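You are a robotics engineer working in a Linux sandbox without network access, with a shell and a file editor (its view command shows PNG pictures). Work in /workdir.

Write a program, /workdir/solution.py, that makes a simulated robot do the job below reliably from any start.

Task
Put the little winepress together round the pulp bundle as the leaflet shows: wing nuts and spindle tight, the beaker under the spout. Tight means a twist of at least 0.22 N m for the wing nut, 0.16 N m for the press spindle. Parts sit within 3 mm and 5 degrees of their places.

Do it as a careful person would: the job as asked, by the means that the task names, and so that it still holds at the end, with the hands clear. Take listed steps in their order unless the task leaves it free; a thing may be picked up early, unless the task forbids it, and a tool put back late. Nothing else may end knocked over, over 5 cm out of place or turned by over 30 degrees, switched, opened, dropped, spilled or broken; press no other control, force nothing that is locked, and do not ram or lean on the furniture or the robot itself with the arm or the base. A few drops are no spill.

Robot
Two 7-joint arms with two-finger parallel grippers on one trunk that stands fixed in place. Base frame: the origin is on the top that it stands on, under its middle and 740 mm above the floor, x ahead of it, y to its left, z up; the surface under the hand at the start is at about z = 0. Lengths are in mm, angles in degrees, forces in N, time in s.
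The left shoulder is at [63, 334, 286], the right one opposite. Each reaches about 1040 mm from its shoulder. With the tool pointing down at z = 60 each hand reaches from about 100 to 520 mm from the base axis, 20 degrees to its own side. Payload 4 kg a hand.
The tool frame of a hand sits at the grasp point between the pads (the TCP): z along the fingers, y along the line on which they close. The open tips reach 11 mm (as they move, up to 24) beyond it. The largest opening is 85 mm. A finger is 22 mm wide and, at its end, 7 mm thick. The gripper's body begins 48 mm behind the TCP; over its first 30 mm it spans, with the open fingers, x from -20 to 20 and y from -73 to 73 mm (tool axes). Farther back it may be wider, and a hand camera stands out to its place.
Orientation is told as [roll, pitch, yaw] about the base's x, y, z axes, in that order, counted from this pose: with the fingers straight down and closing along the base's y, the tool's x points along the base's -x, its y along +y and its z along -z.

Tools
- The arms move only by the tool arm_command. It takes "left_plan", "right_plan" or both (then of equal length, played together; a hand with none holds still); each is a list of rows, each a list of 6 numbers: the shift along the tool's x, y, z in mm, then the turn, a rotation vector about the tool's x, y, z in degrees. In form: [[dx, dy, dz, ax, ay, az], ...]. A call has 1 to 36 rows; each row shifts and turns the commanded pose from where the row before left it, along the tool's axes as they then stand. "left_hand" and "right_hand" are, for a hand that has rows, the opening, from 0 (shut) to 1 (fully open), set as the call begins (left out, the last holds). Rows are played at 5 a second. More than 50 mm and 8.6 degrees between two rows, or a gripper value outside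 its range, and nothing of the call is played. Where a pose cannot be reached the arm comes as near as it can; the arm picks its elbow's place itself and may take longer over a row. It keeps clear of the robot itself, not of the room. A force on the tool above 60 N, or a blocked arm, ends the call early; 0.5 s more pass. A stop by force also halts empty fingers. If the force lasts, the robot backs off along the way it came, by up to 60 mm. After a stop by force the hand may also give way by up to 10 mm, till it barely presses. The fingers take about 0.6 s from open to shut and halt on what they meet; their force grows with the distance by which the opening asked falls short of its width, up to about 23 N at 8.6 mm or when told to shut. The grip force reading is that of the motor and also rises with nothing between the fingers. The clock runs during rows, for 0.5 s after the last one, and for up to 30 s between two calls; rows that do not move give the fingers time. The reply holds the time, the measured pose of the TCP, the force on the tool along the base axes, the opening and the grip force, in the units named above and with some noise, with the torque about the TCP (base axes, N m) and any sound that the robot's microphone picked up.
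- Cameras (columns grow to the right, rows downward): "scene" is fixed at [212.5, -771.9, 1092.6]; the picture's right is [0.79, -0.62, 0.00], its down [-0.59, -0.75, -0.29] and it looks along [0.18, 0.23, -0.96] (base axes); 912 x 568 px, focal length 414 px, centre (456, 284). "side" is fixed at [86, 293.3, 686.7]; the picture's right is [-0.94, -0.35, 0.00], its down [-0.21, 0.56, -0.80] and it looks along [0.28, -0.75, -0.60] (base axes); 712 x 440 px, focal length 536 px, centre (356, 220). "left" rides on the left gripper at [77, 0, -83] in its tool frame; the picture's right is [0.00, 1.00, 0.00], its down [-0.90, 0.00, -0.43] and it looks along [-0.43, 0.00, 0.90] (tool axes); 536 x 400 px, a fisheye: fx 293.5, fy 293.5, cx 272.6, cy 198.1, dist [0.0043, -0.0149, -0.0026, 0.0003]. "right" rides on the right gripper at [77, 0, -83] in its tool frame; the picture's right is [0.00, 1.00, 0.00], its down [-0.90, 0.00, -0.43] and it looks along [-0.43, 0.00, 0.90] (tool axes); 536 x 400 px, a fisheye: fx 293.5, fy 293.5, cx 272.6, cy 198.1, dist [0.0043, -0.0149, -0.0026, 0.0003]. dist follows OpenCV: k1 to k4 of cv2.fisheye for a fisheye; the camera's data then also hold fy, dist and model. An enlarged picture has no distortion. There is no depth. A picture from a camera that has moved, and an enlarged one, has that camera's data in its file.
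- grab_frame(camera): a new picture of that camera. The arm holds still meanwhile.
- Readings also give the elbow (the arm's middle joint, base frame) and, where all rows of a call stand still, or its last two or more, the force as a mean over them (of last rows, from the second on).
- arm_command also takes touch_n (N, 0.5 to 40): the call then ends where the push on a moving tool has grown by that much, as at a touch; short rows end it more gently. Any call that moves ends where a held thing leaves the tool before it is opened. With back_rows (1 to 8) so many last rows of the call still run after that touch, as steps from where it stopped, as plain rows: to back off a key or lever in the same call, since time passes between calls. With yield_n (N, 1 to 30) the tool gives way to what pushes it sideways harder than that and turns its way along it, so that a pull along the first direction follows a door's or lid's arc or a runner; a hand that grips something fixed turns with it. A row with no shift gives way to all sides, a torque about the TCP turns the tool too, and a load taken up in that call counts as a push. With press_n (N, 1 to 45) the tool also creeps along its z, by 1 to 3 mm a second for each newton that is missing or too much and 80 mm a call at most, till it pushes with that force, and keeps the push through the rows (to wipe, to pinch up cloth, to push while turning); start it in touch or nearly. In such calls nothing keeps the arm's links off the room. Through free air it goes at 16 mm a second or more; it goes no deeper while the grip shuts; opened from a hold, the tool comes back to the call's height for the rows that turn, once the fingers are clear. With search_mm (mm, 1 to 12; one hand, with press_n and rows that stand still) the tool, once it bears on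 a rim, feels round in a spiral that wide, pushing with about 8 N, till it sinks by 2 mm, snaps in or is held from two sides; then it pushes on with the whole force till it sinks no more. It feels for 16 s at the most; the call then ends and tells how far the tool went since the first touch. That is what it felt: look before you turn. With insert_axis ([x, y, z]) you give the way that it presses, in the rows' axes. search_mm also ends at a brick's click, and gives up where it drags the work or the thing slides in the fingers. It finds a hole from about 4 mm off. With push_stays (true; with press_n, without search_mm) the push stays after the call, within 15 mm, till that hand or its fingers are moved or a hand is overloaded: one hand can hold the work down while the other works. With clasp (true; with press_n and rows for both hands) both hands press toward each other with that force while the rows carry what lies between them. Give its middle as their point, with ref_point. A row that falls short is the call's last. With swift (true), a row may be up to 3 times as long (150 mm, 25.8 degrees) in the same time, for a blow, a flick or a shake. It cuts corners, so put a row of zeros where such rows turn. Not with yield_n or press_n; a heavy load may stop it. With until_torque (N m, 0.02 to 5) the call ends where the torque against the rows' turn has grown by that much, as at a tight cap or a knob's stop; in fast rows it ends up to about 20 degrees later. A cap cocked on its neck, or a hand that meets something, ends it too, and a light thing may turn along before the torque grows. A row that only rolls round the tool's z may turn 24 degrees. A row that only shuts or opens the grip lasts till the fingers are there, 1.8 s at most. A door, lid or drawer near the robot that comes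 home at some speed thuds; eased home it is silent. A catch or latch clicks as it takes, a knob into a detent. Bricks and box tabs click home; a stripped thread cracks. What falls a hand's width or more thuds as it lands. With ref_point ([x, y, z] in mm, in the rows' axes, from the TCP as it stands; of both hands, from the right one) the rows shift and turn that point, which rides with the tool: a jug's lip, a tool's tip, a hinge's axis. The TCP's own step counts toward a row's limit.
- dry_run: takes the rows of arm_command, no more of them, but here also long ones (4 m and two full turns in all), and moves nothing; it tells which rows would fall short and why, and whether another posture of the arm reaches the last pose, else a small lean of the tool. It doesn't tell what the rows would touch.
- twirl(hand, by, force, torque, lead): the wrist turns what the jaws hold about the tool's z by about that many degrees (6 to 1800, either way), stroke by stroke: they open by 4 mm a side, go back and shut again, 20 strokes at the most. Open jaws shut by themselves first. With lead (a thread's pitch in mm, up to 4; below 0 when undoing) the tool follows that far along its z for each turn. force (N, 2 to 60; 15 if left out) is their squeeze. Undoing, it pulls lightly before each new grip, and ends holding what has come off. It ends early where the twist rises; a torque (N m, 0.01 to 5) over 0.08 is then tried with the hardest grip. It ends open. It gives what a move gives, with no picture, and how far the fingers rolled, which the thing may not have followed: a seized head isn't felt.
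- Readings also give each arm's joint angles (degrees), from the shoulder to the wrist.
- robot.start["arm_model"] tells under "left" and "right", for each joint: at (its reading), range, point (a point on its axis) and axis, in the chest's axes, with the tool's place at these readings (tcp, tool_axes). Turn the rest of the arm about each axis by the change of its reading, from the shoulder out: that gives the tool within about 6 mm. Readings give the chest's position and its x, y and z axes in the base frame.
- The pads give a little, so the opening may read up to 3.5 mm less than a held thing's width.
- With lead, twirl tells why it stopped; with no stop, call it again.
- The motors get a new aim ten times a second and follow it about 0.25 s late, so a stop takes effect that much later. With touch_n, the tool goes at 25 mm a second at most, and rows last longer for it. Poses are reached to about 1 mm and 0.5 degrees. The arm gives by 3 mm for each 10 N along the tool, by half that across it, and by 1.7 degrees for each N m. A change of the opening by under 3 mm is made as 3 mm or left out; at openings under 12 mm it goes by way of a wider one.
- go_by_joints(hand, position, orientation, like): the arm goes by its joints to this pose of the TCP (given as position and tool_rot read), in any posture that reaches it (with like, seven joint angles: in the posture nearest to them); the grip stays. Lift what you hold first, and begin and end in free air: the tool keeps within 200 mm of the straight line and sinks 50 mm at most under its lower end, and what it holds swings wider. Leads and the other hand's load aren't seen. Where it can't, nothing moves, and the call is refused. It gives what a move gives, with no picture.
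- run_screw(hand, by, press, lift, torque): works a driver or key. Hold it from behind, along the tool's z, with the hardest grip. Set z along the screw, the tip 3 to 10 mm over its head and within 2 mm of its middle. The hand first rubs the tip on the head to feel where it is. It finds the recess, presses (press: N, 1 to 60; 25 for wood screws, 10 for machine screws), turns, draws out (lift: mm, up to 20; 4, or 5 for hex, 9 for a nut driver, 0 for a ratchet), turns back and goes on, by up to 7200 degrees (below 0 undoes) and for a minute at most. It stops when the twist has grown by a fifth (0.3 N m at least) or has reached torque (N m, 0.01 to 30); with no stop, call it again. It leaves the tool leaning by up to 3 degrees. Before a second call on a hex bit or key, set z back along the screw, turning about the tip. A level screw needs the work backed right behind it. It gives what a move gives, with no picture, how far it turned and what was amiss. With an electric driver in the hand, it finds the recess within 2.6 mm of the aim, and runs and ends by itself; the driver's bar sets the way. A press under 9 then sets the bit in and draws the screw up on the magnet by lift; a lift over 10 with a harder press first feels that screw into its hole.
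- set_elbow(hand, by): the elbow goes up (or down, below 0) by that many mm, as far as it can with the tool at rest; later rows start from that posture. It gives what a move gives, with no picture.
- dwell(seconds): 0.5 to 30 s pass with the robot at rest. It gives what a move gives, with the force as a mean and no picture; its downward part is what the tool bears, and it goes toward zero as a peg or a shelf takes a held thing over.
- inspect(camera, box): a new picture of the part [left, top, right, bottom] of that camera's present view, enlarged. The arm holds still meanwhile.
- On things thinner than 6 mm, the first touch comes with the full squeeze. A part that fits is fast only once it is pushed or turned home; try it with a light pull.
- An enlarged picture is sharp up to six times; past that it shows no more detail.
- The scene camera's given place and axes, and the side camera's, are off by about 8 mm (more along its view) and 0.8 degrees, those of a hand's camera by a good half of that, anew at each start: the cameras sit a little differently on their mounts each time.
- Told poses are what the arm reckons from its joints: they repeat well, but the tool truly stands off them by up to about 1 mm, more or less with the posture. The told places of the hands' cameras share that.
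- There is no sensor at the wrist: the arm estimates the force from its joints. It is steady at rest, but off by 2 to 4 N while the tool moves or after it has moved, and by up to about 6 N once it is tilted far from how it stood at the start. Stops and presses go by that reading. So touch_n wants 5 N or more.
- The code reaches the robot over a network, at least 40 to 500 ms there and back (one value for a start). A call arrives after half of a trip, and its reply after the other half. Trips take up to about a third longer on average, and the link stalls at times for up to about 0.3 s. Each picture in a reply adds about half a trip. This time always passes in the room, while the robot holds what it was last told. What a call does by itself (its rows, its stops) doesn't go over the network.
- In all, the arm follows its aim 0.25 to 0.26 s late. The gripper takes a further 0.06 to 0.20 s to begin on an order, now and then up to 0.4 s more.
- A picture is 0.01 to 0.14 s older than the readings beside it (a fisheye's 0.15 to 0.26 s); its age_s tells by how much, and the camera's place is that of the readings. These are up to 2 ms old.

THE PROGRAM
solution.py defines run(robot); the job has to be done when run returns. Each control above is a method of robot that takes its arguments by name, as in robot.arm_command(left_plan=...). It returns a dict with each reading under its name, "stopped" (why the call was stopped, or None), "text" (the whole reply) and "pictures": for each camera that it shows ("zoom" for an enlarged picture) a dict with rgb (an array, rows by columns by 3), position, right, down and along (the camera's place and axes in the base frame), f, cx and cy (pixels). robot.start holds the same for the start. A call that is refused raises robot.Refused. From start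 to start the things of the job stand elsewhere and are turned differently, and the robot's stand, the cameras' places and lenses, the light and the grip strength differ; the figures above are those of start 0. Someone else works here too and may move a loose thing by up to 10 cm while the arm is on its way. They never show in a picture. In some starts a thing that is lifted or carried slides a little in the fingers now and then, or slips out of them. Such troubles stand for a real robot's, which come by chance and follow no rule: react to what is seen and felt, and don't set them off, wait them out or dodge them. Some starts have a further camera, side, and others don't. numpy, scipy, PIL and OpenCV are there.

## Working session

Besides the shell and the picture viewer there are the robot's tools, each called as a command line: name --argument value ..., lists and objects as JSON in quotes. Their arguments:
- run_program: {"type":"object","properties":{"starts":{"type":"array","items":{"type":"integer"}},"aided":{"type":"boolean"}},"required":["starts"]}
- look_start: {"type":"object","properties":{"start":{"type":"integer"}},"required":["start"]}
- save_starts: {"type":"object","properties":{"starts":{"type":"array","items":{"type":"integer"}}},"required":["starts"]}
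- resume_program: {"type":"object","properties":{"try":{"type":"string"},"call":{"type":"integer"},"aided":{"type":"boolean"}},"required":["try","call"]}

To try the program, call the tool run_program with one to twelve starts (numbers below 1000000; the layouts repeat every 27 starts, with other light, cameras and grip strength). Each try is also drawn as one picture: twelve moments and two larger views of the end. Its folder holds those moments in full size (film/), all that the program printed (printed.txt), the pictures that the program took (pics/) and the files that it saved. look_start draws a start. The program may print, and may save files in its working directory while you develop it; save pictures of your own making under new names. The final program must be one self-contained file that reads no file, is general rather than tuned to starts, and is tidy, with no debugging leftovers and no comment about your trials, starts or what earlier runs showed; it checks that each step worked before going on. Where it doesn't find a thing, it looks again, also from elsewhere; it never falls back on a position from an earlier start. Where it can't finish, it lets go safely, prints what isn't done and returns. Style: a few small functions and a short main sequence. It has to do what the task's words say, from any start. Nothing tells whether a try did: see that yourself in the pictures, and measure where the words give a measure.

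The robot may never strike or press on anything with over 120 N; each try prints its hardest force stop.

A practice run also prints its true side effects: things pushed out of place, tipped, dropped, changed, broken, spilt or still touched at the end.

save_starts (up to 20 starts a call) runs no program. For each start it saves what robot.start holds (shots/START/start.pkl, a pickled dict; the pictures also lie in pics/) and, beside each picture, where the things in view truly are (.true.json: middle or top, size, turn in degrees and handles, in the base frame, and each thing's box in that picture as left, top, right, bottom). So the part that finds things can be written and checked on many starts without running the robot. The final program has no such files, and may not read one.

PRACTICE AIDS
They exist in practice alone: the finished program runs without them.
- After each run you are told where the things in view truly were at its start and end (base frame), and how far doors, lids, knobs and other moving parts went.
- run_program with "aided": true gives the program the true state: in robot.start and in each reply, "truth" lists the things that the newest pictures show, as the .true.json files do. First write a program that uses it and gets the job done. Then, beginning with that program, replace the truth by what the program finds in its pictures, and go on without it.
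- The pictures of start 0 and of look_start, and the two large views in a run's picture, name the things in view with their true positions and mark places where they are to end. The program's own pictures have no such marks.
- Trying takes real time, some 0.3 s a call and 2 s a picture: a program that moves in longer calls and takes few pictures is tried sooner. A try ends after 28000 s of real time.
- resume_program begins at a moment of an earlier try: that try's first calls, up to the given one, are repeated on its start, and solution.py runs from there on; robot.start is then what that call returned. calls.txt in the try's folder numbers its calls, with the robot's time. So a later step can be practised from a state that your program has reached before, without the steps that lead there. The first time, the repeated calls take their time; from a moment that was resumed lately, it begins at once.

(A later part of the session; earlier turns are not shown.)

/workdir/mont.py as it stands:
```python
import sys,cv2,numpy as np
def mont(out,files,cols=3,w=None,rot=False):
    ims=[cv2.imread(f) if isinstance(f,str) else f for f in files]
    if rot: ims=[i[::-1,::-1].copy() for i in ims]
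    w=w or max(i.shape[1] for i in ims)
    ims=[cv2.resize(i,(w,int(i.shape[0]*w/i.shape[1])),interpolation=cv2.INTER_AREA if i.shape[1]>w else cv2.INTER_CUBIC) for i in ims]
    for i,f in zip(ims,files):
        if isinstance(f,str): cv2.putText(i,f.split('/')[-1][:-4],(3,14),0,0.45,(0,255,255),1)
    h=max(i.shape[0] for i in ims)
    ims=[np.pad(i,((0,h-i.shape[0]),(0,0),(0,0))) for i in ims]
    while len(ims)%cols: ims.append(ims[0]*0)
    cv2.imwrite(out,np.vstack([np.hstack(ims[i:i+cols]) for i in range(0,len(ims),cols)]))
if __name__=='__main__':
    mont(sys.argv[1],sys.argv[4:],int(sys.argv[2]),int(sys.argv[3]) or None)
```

View /workdir/my/a.png

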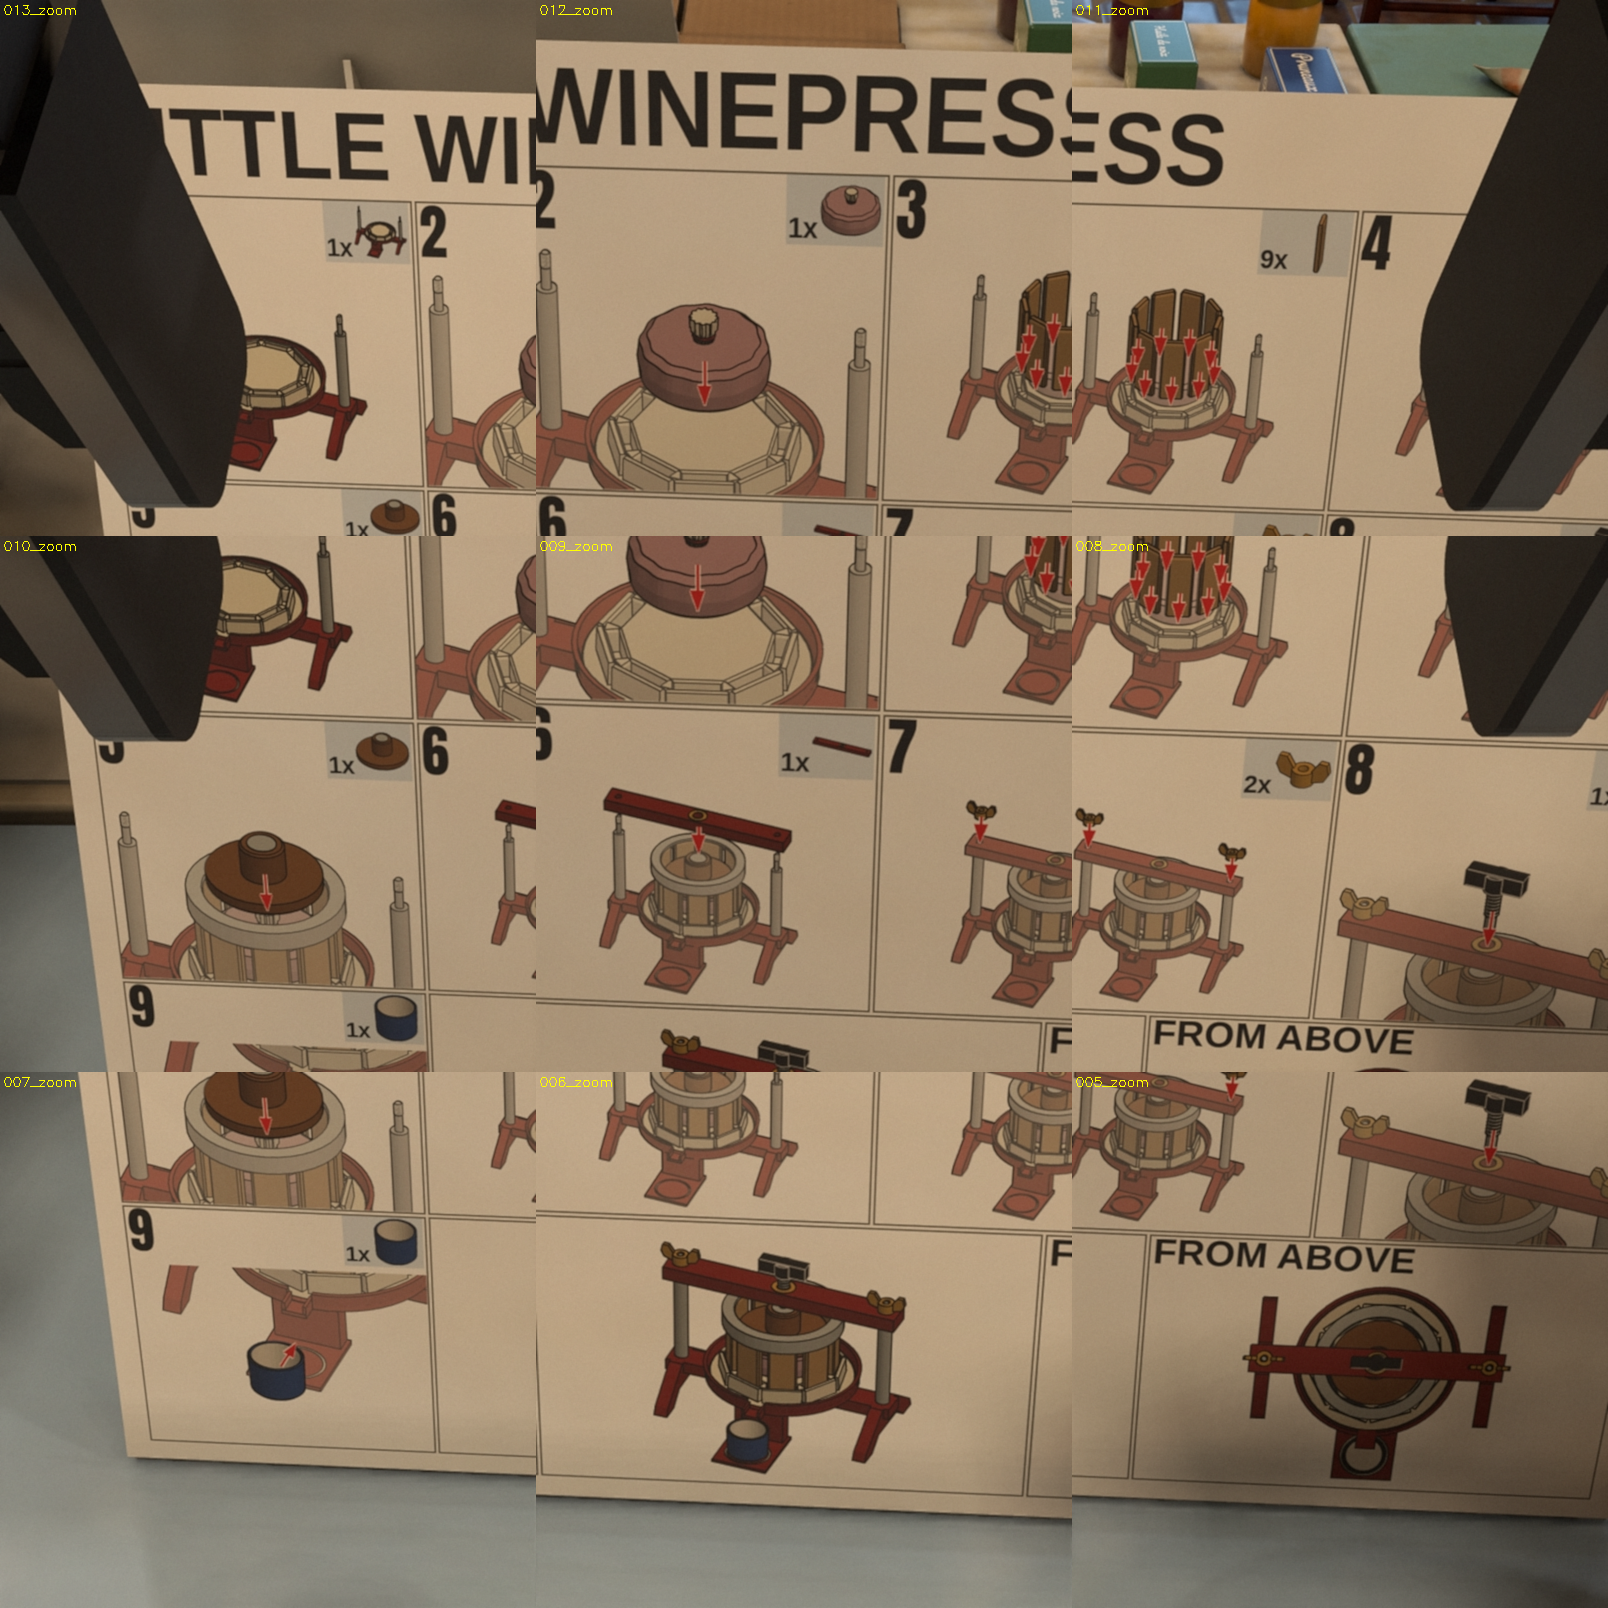

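View /workdir/my/b.png

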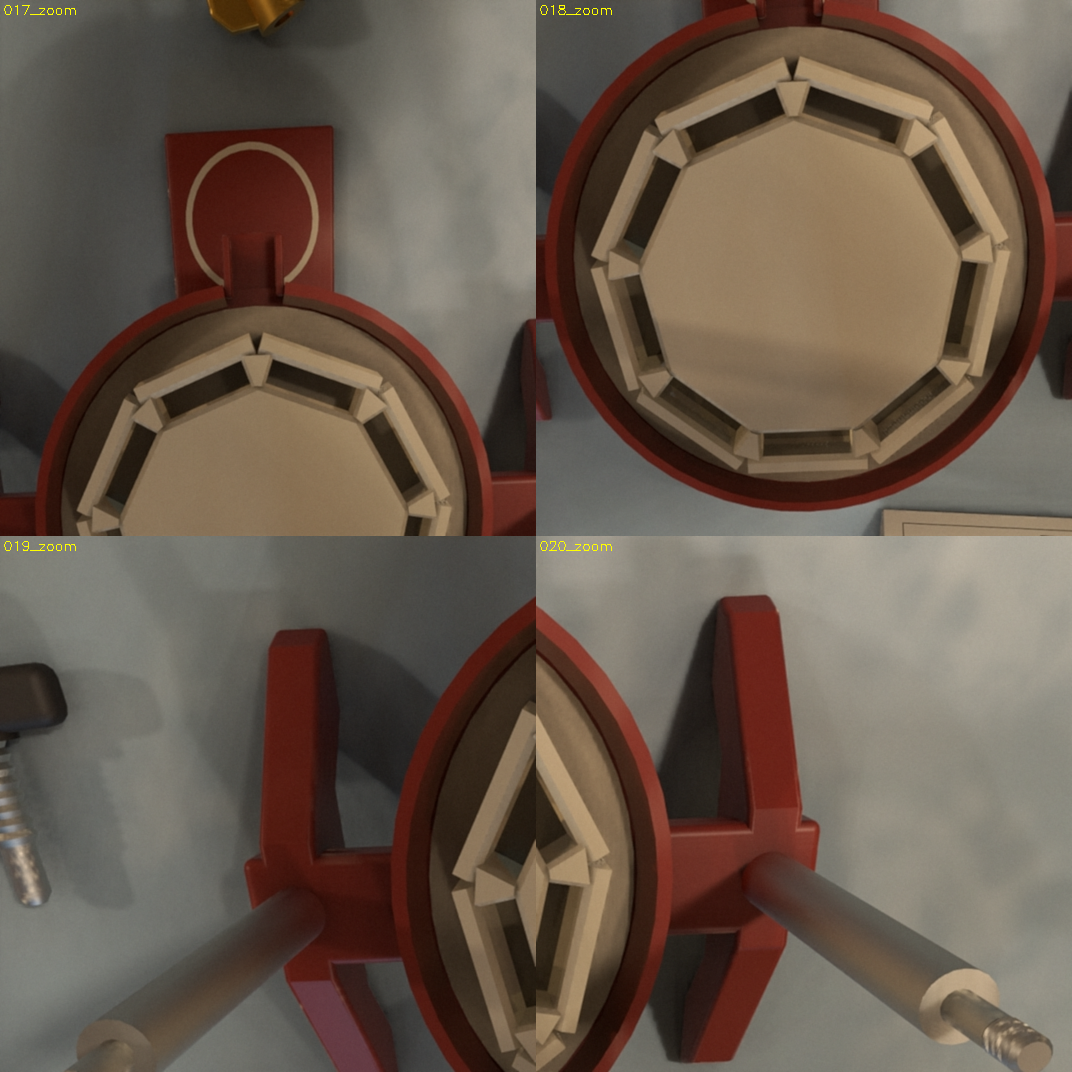

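View /workdir/my/c.png

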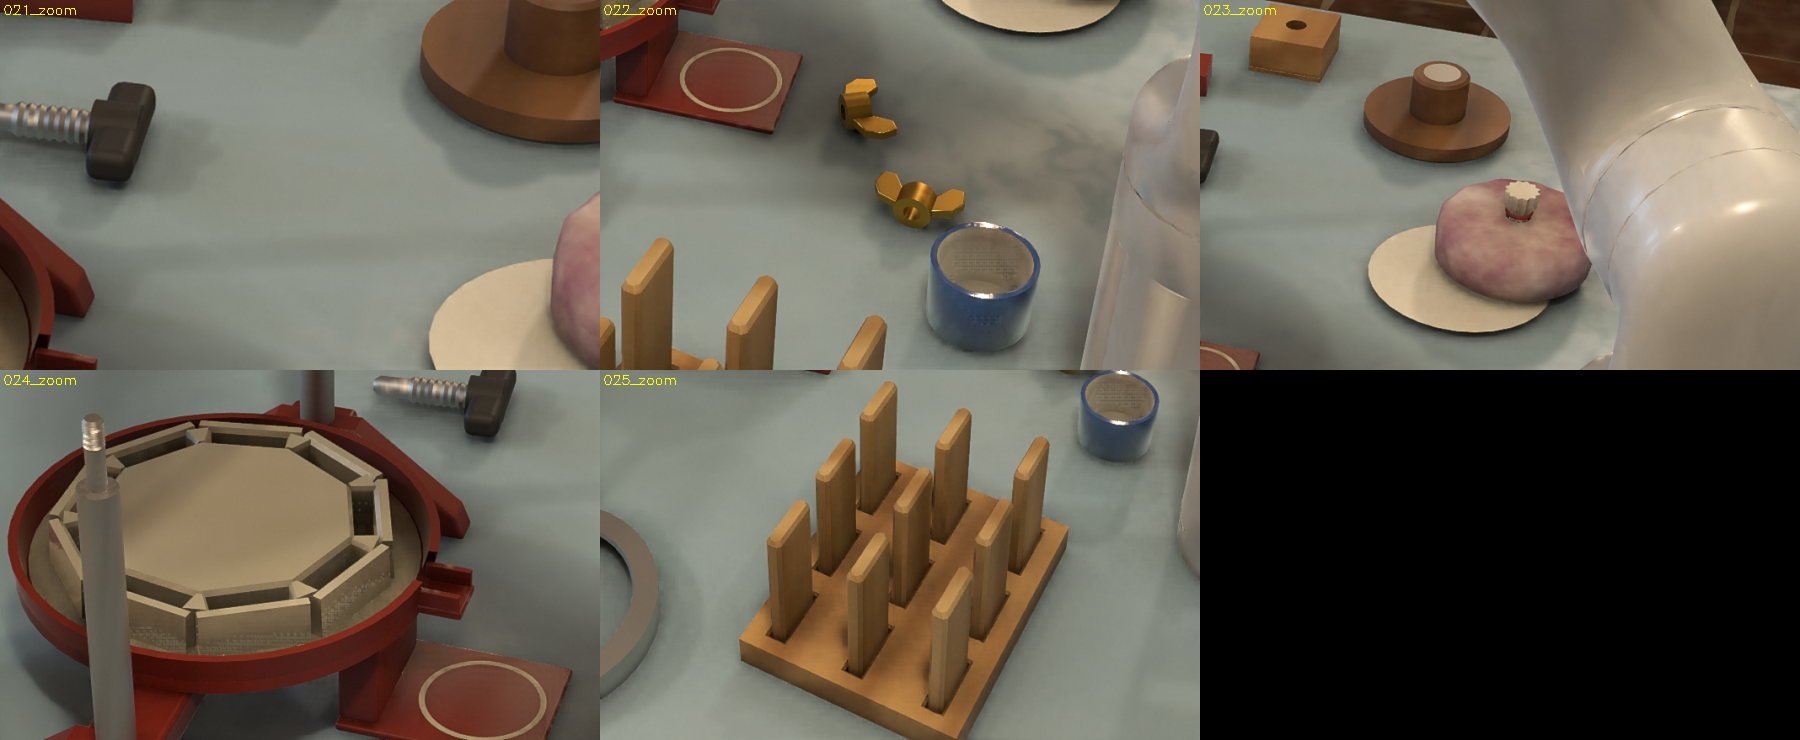

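```bash
cd /workdir; cat > lib0.py <<'EOF'
import numpy as np, pickle, json, cv2
from scipy.spatial.transform import Rotation as Rot
R0 = np.diag([-1.,1,-1])
def rotm(rpy): return Rot.from_euler('xyz', rpy, degrees=True).as_matrix() @ R0
def ypr(yaw,pitch=0,roll=0): return rotm([roll,pitch,yaw])
def project(pic,P):
    P=np.atleast_2d(P)-pic['position']
    x,y,z=P@pic['right'],P@pic['down'],P@pic['along']
    if pic.get('model')=='fisheye':
        r=np.hypot(x,y)+1e-9; t=np.arctan2(r,z); k=pic['dist']
        d=t*(1+k[0]*t**2+k[1]*t**4+k[2]*t**6+k[3]*t**8)/r
        return np.c_[pic['f']*x*d+pic['cx'],pic['fy']*y*d+pic['cy']]
    return np.c_[pic['f']*x/z+pic['cx'],pic['f']*y/z+pic['cy']]
class A:
    def __init__(s, robot):
        s.r=robot; s.last=robot.start; s.log=[]
        s.p={h:np.array(robot.start[h+'_position']) for h in ('left','right')}
        s.e={h:np.array(robot.start[h+'_tool_rot'],float) for h in ('left','right')}
        s.cam=robot.start['pictures']['right']; s.R0=rotm(s.e['right']); s.p0=s.p['right'].copy()
    def rows(s,h,p,e,mm=45,dg=8):
        p=np.array(p,float); e=np.array(e,float)
        n=int(max(1,np.ceil(np.linalg.norm(p-s.p[h])/mm),np.ceil(np.linalg.norm(e-s.e[h])/dg)))
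        rows=[];Rc=rotm(s.e[h])
        for i in range(n):
            Rn=rotm(s.e[h]+(e-s.e[h])*(i+1)/n)
            rows.append([*(Rc.T@(p-s.p[h])/n),*Rot.from_matrix(Rc.T@Rn).as_rotvec(degrees=True)]); Rc=Rn
        return [[float(x) for x in r] for r in rows]
    def go(s,h,p,e,**k):
        rows=s.rows(h,p,e)
        for i in range(0,len(rows),36):
            s.last=s.r.arm_command(**{h+'_plan':rows[i:i+36]},**k)
        s.p[h]=np.array(p,float);s.e[h]=np.array(e,float)
        print(p,e,'->',s.last[h+'_position'],s.last[h+'_tool_rot'],s.last['stopped'],s.last[h+'_joint angles'],s.last[h+'_force'],s.last[h+'_torque'])
    def zoom(s,tag,P,rad):
        R=rotm(s.last['right_tool_rot'])@s.R0.T
        c=dict(s.cam); c['position']=np.array(s.last['right_position'])+R@(s.cam['position']-s.p0)
        for k in ('right','down','along'): c[k]=R@s.cam[k]
        u=project(c,P)[0]; h=max(rad*c['f']/np.linalg.norm(P-c['position']),30)
        b=[int(max(0,u[0]-h)),int(max(0,u[1]-h)),int(min(536,u[0]+h)),int(min(400,u[1]+h))]
        r=s.r.inspect(camera='right',box=b)
        s.log.append((tag,b,r)); print(tag,b,r['text'][:60])
    def grab(s,tag,cam='right'):
        r=s.r.grab_frame(camera=cam); s.log.append((tag,None,r))
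    def save(s): pickle.dump(s.log,open('log.pkl','wb'))
EOF
cat lib0.py > solution.py; cat >> solution.py <<'EOF'
def run(robot):
    a=A(robot)
    a.go('left',[350,400,450],[0,0,45])
    def dry(p,e):
        r=robot.dry_run(right_plan=a.rows('right',p,e,200,40))
        print('DRY',p,e,{k:v for k,v in r.items() if k!='pictures'})
    dry([188,-263,90],[0,0,90]); dry([188,-263,90],[0,-30,120]); dry([526,-929,15],[0,0,0]); dry([400,-500,300],[0,0,-120]); dry([400,-500,300],[0,0,20])
    B=np.array([425,-509,85.])
    for e,z in (([0,0,0],250),([0,0,60],330),([0,0,120],250),([0,0,180],330),([0,0,240],250),([0,0,300],300),([0,20,200],280),([0,-20,150],280),([20,0,90],280),([-20,0,30],280)):
        d=rotm(e)[:,2]
        a.go('right',list(B-d*(z-85)),e)
        a.r.dwell(seconds=0.5)
        a.zoom('base',B,100)
        if z==330 or e[1] or e[0]: a.zoom('basew',B,175)
    a.go('right',[380,-600,280],[0,0,30])
    for tag,P,rad,views in (('spindle',[395,-700,10],45,[([0,0,30],150),([0,0,120],150),([0,25,200],170)]),
          ('follower',[246,-850,20],70,[([0,0,0],150),([0,0,120],150),([0,25,0],170)]),
          ('block',[355,-910,20],45,[([0,0,0],130),([0,0,120],130)]),
          ('beam',[555,-824,10],160,[([0,0,90],150),([0,0,10],150)]),
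          ('bundle',[165,-692,35],70,[([0,0,0],150),([0,0,120],150),([0,25,0],170)]),
          ('nut',[245,-508,10],30,[([0,0,150],240),([0,20,30],260)]),
          ('rack',[242,-218,60],120,[([0,0,90],230),([0,0,200],230)]),
          ('hoop',[440,-134,10],90,[([0,0,200],170),([0,0,90],170)])):
        P=np.array(P,float)
        for e,z in views:
            d=rotm(e)[:,2]
            if abs(a.p['right'][1]-P[1])>150: 
                a.go('right',[*a.p['right'][:2],290],a.e['right'])
                a.go('right',[*(P-d*(z-P[2]))[:2],290],e)
            a.go('right',list(P-d*(z-P[2])),e)
            a.r.dwell(seconds=0.5)
            a.zoom(tag,P,rad)
    a.save()
EOF
```

```text
(no output)
```

run_program --starts '[0]'

```text
start 0: the program ran to its end; ended at 145 s after 104 calls; force stops 0; side effects: none; picture: runs/005_start0/film.png
truly, at the start (base frame, mm): winepress base middle [409.0, -510.0, 101.0], turned -87.0 degrees; oak stave middle [201.0, -160.0, 52.0], turned -98.0 degrees; oak stave middle [194.0, -212.0, 52.0], turned -98.0 degrees; oak stave middle [188.0, -263.0, 52.0], turned -98.0 degrees; oak stave middle [249.0, -167.0, 52.0], turned -98.0 degrees; oak stave middle [242.0, -218.0, 52.0], turned -98.0 degrees; oak stave middle [235.0, -270.0, 52.0], turned -98.0 degrees; oak stave middle [297.0, -173.0, 52.0], turned -98.0 degrees; oak stave middle [290.0, -225.0, 52.0], turned -98.0 degrees; oak stave middle [283.0, -276.0, 52.0], turned -98.0 degrees; tied pulp bundle middle [165.0, -692.0, 33.0], turned 40.0 degrees; steel hoop middle [440.0, -134.0, 10.0], turned -72.0 degrees; wooden follower middle [246.0, -850.0, 22.0], turned -82.0 degrees; crossbeam middle [555.0, -824.0, 9.0], turned -169.0 degrees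; juice beaker middle [159.0, -390.0, 19.0], turned -33.0 degrees; wing nut middle [245.0, -508.0, 10.0], turned -59.0 degrees
truly, at the end (base frame, mm): winepress base middle [409.0, -510.0, 101.0], turned -87.0 degrees; oak stave middle [201.0, -160.0, 52.0], turned -98.0 degrees; oak stave middle [194.0, -212.0, 52.0], turned -98.0 degrees; oak stave middle [188.0, -263.0, 52.0], turned -98.0 degrees; oak stave middle [249.0, -167.0, 52.0], turned -98.0 degrees; oak stave middle [242.0, -218.0, 52.0], turned -98.0 degrees; oak stave middle [235.0, -270.0, 52.0], turned -98.0 degrees; oak stave middle [297.0, -173.0, 52.0], turned -98.0 degrees; oak stave middle [290.0, -225.0, 52.0], turned -98.0 degrees; oak stave middle [283.0, -276.0, 52.0], turned -98.0 degrees; tied pulp bundle middle [165.0, -692.0, 33.0], turned 40.0 degrees; steel hoop middle [440.0, -134.0, 10.0], turned -72.0 degrees; wooden follower middle [246.0, -850.0, 22.0], turned -82.0 degrees; crossbeam middle [555.0, -824.0, 9.0], turned -169.0 degrees; juice beaker middle [159.0, -390.0, 19.0], turned -33.0 degrees; wing nut middle [245.0, -508.0, 10.0], turned -59.0 degrees
[np.float64(222.05346533499443), np.float64(-692.0), 290] [ 0. 25.  0.] -> [221.4, -691.9, 292.0] [-0.2, 24.9, 0.0] None [-13.0, 32.6, 63.2, 86.8, -4.9, 84.4, -105.3] [-0.1, 0.4, 0.4] [-0.12, -0.04, 0.13]
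[np.float64(245.0), np.float64(-508.0), 290] [0, 0, 150] -> [244.5, -506.5, 290.5] [0.0, 0.2, 150.0] None [32.4, -18.0, 59.4, 116.6, 16.1, 73.3, -9.0] [0.6, 1.0, -1.1] [-0.18, 0.14, -0.06]
[np.float64(245.0), np.float64(-508.0), np.float64(240.0)] [0, 0, 150] -> [243.7, -506.6, 240.4] [0.0, 0.0, 149.9] None [36.0, -13.6, 69.0, 123.7, 14.4, 62.0, -4.5] [0.3, -1.4, -0.5] [0.18, 0.08, 0.05]
nut [242, 105, 302, 165] 6.81 times; it has an f, cx and cy of its own
[np.float64(319.0495331815059), np.float64(-465.2474820842914), np.float64(244.92315519647704)] [0, 20, 30] -> [318.0, -464.5, 245.9] [-0.1, 20.1, 30.0] None [19.4, 13.7, 40.2, 109.6, 7.0, 72.8, -131.9] [1.9, 0.7, 0.4] [-0.04, 0.1, -0.11]
nut [241, 104, 301, 164] 6.81 times; it has an f, cx and cy of its own
[np.float64(319.0495331815059), np.float64(-465.2474820842914), 290] [ 0. 20. 30.] -> [318.3, -464.6, 291.1] [-0.2, 19.9, 30.2] None [20.7, 10.2, 40.3, 104.1, 8.8, 81.1, -132.3] [1.8, 0.5, 1.6] [-0.11, 0.19, 0.01]
[np.float64(242.0), np.float64(-218.0), 290] [0, 0, 90] -> [240.5, -216.5, 290.5] [-0.1, 0.3, 90.4] None [49.1, -12.4, 13.0, 120.2, 3.3, 72.1, -127.0] [-0.8, 1.7, -0.5] [-0.21, 0.02, 0.0]
[np.float64(242.0), np.float64(-218.0), np.float64(230.0)] [0, 0, 90] -> [241.0, -216.9, 230.8] [0.1, -0.1, 90.0] None [47.6, -8.2, 14.0, 129.1, 2.2, 58.9, -124.8] [0.2, 1.0, 1.3] [-0.17, 0.1, -0.2]
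rack [138, 18, 403, 284] 1.61 times; it has an f, cx and cy of its own
[np.float64(242.0), np.float64(-218.0), np.float64(229.99999999999997)] [0, 0, 200] -> [241.2, -217.3, 230.7] [-0.1, 0.1, -159.7] None [62.4, -9.5, 26.6, 129.5, 4.8, 59.0, -18.3] [-1.9, 0.5, -1.6] [-0.16, -0.28, 0.05]
rack [140, 20, 406, 285] 1.61 times; it has an f, cx and cy of its own
[np.float64(440.0), np.float64(-134.0), np.float64(169.99999999999997)] [0, 0, 200] -> [438.9, -133.2, 171.3] [-0.1, 0.0, -159.9] None [50.0, 26.4, 32.3, 103.1, -17.0, 55.3, 9.5] [-1.6, 0.9, 0.2] [-0.19, -0.2, -0.09]
hoop [170, 52, 376, 258] 2.27 times; it has an f, cx and cy of its own
[np.float64(440.0), np.float64(-134.0), np.float64(170.0)] [0, 0, 90] -> [438.3, -132.9, 171.9] [-0.1, 0.0, 90.1] None [68.1, 35.2, 62.8, 103.7, -35.1, 63.2, -82.7] [0.4, -0.9, -0.9] [-0.03, 0.1, -0.03]
hoop [167, 51, 373, 257] 2.27 times; it has an f, cx and cy of its own
```

```bash
cd /workdir; d=$(ls -d runs/* | tail -1); ls $d; cut -c1-900 $d/printed.txt | sed 's/np.float64//g' | head -40
```

```text
calls.txt
film
film.png
log.pkl
pics
printed.txt
solution.py
[350, 400, 450] [0, 0, 45] -> [351.0, 399.9, 449.1] [0.0, 0.1, 45.0] None [-11.0, -1.5, 2.8, 81.9, 0.0, 99.6, 148.8] [0.2, -0.6, 0.8] [0.24, -0.03, 0.07]
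DRY [188, -263, 90] [0, 0, 90] {'stopped': None, 'text': 'right hand would fall short: row 3 (row 3: joint 4 at its end (1 is at the shoulder); short by 87.0 mm and 19.0 degrees; no clear posture reaches the last pose from here; it does with the tool turned by [-11.0, 11.0, 0.0] degrees about the base axes)', 'right hand would fall short': 'row 3 (row 3: joint 4 at its end (1 is at the shoulder); short by 87.0 mm and 19.0 degrees; no clear posture reaches the last pose from here; it does with the tool turned by [-11.0, 11.0, 0.0] degrees about the base axes)'}
DRY [188, -263, 90] [0, -30, 120] {'stopped': None, 'text': 'right hand would fall short: row 4 (row 4: joint 4 at its end (1 is at the shoulder); short by 31.0 mm and 10.0 degrees; no clear posture reaches the last pose from here; it does with the tool turned by [-14.0, 3.0, 5.0] degrees about the base axes)', 'right hand would fall short': 'row 4 (row 4: joint 4 at its end (1 is at the shoulder); short by 31.0 mm and 10.0 degrees; no clear posture reaches the last pose from here; it does with the tool turned by [-14.0, 3.0, 5.0] degrees about the base axes)'}
DRY [526, -929, 15] [0, 0, 0] {'stopped': None, 'text': 'right hand would fall short: row 3 (row 3: joint 4 at its end (1 is at the shoulder); short by 32.0 mm and 0.0 degrees; no clear posture reaches the last pose from here; it does with the tool turned by [-11.0, -11.0, 0.0] degrees about the base axes)', 'right hand would fall short': 'row 3 (row 3: joint 4 at its end (1 is at the shoulder); short by 32.0 mm and 0.0 degrees; no clear posture reaches the last pose from here; it does with the tool turned by [-11.0, -11.0, 0.0] degrees about the base axes)'}
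DRY [400, -500, 300] [0, 0, -120] {'stopped': None, 'text': 'right hand would fall short: row 3 (row 3: joint 6, 7 at its end (1 is at the shoulder); short by 14.0 mm and 30.0 degrees; another posture of the arm reaches the last pose)', 'right hand would fall short': 'row 3 (row 3: joint 6, 7 at its end (1 is at the shoulder); short by 14.0 mm and 30.0 degrees; another posture of the arm reaches the last pose)'}
DRY [400, -500, 300] [0, 0, 20] {'stopped': None, 'text': 'every row is in reach', 'every row is in reach': ''}
[(425.0), (-509.0), (250.0)] [0, 0, 0] -> [424.6, -509.5, 249.7] [0.0, 0.1, 0.0] None [-2.4, 17.8, 31.7, 98.5, -10.1, 66.6, -143.1] [-0.5, 1.5, 0.2] [-0.44, 0.16, 0.13]
base [159, 42, 385, 268] 2.02 times; it has an f, cx and cy of its own
[(425.0), (-509.0), (330.0)] [0, 0, 60] -> [424.8, -509.0, 329.8] [-0.2, 0.3, 60.2] None [-9.0, 13.4, 22.1, 87.7, -4.8, 79.8, -88.4] [0.9, 1.6, -0.8] [-0.32, 0.14, 0.01]
base [185, 48, 359, 222] 2.71 times; it has an f, cx and cy of its own
basew [120, 0, 424, 287] 1.30 times; it has an f, cx and cy of its own
[(425.0), (-509.0), (250.0)] [0, 0, 120] -> [425.1, -508.5, 249.6] [0.1, 0.1, 119.9] None [-16.7, 16.5, 12.3, 98.2, -3.7, 65.7, -30.0] [1.2, -0.9, 3.1] [0.09, 0.06, -0.09]
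base [159, 41, 385, 267] 2.01 times; it has an f, cx and cy of its own
[(425.0), (-509.0), (330.0)] [0, 0, 180] -> [424.9, -508.7, 330.2] [0.2, 0.0, -179.7] None [-23.7, 13.2, 3.2, 87.1, -0.6, 79.7, 27.2] [2.4, -0.3, 0.2] [-0.07, 0.39, -0.05]
base [184, 47, 358, 221] 2.71 times; it has an f, cx and cy of its own
basew [119, 0, 423, 286] 1.30 times; it has an f, cx and cy of its own
[(425.0), (-509.0), (249.99999999999997)] [0, 0, 240] -> [424.9, -509.1, 250.2] [0.0, -0.1, -119.9] None [-31.0, 16.8, -6.1, 97.5, 2.0, 65.8, 84.4] [1.2, 0.2, 2.0] [-0.31, 0.23, -0.01]
base [159, 41, 384, 267] 2.02 times; it has an f, cx and cy of its own
[(425.0), (-509.0), (300.0)] [0, 0, 300] -> [425.0, -509.2, 301.0] [0.2, -0.1, -60.0] None [-39.1, 15.1, -16.5, 90.8, 4.3, 74.6, 141.9] [1.2, -2.1, 1.0] [0.37, 0.13, -0.05]
base [176, 45, 366, 235] 2.45 times; it has an f, cx and cy of its own
[(362.3282080555624), (-531.8106667958996), (268.24006105325213)] [0, 20, 200] -> [362.5, -531.8, 269.4] [-0.3, 19.9, -160.1] None [-48.7, 4.7, 1.1, 112.7, -22.5, 57.7, 81.1] [0.6, 0.0, 0.2] [-0.13, 0.25, -0.03]
base [171, 44, 374, 247] 2.28 times; it has an f, cx and cy of its own
basew [96, 0, 450, 322] 1.06 times; it has an f, cx and cy of its own
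[(482.75863588157466), (-542.3469639742527), (268.24006105325213)] [0, -20, 150] -> [483.2, -542.5, 269.4] [0.2, -20.2, 150.1] None [-21.2, 40.0, 13.1, 59.4, -7.4, 101.7, 2.8] [1.2, -0.5, 1.1] [-0.13, 0.22, -0.02]
base [170, 43, 372, 246] 2.29 times; it has an f, cx and cy of its own
basew [94, 0, 448, 322] 1.06 times; it has an f, cx and cy of its own
[(491.6939279485054), (-509.0), (268.24006105325213)] [20, 0, 90] -> [492.6, -508.9, 269.1] [20.0, -0.2, 90.0] None [-4.4, 39.4, 29.3, 63.4, -8.3, 98.8, -59.2] [1.8, -0.5, 0.2] [-0.07, 0.33, -0.01]
base [171, 43, 374, 246] 2.28 times; it has an f, cx and cy of its own
basew [95, 0, 449, 322] 1.06 times; it has an f, cx and cy of its own
[(391.6530360257473), (-451.24136411842534), (268.24006105325213)] [-20, 0, 30] -> [392.3, -451.2, 269.0] [-19.9, -0.2, 30.1] None [28.7, -0.7, 35.3, 118.4, 20.7, 51.8, -154.7] [0.4, -0.3, 1.3] [0.1, 0.13, -0.04]
base [170, 42, 373, 245] 2.27 times; it has an f, cx and cy of its own
basew [94, 0, 449, 321] 1.06 times; it has an f, cx and cy of its own
[380, -600, 280] [0, 0, 30] -> [380.2, -600.6, 280.9] [0.0, 0.0, 29.9] None [-11.9, 18.6, 38.8, 92.7, -12.1, 73.0, -97.3] [0.7, -1.2, -0.8] [0.14, 0.17, 0.0]
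[(395.0), (-700.0), (150.0)] [0, 0, 30] -> [395.2, -700.7, 151.1] [0.1, -0.1, 30.0] None [-27.0, 37.2, 34.5, 89.9, -23.3, 60.4, -82.3] [0.5, 1.2, 0.9] [-0.28, -0.01, -0.06]
spindle [217, 107, 328, 219] 4.60 times; it has an f, cx and cy of its own
[(395.0), (-700.0), (150.0)] [0, 0, 120] -> [395.6, -700.0, 150.8] [0.0, -0.1, 120.0] None [-40.8, 34.4, 11.4, 89.3, -7.7, 57.2, -5.6] [0.8, -0.1, -0.7] [-0.1, 0.14, 0.0]
spindle [217, 108, 328, 219] 4.62 times; it has an f, cx and cy of its own
[(331.45899808526354), (-723.1270333524159), (155.00924592586398)] [0, 25, 200] -> [331.5, -723.3, 156.0] [-0.1, 25.2, -159.8] None [-88.8, 35.5, -26.5, 97.5, -13.4, 49.5, 95.8] [-0.9, -0.8, 0.6] [0.08, -0.06, 0.21]
spindle [221, 105, 324, 208] 4.97 times; it has an f, cx and cy of its own
[(246.0), (-850.0), (150.0)] [0, 0, 0] -> [245.8, -849.7, 150.7] [0.1, -0.2, 0.1] None [-46.6, 46.1, 45.8, 78.3, -33.8, 69.5, -84.6] [1.0, -0.7, 0.6] [0.19, 0.31, -0.03]
```

```bash
cd /workdir; cat > ld.py <<'EOF'
import pickle,numpy as np,cv2
from mont import mont
def load(run):
    L=pickle.load(open(f'runs/{run}/log.pkl','rb')); return L
def bgr(e): return list(e[2]['pictures'].values())[0]['rgb'][:,:,::-1].copy()
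EOF
python3 -c "
from ld import *
L=load('005_start0')
print([(i,e[0]) for i,e in enumerate(L)]); print({k:v for k,v in L[0][2].items() if k!='pictures'})
mont('my/a.png',[bgr(L[i]) for i in (0,3,6,8,9,11,12,14,15)],3)
mont('my/b.png',[bgr(e) for e in L[16:28]],4,480)
mont('my/c.png',[bgr(e) for e in L[28:]],4,480)
"
```

```text
[(0, 'base'), (1, 'base'), (2, 'basew'), (3, 'base'), (4, 'base'), (5, 'basew'), (6, 'base'), (7, 'base'), (8, 'base'), (9, 'basew'), (10, 'base'), (11, 'basew'), (12, 'base'), (13, 'basew'), (14, 'base'), (15, 'basew'), (16, 'spindle'), (17, 'spindle'), (18, 'spindle'), (19, 'follower'), (20, 'follower'), (21, 'follower'), (22, 'block'), (23, 'block'), (24, 'beam'), (25, 'beam'), (26, 'bundle'), (27, 'bundle'), (28, 'bundle'), (29, 'nut'), (30, 'nut'), (31, 'rack'), (32, 'rack'), (33, 'hoop'), (34, 'hoop')]
{'stopped': None, 'text': '2.02 times; it has an f, cx and cy of its own', '2.02 times; it has an f, cx and cy of its own': ''}
```

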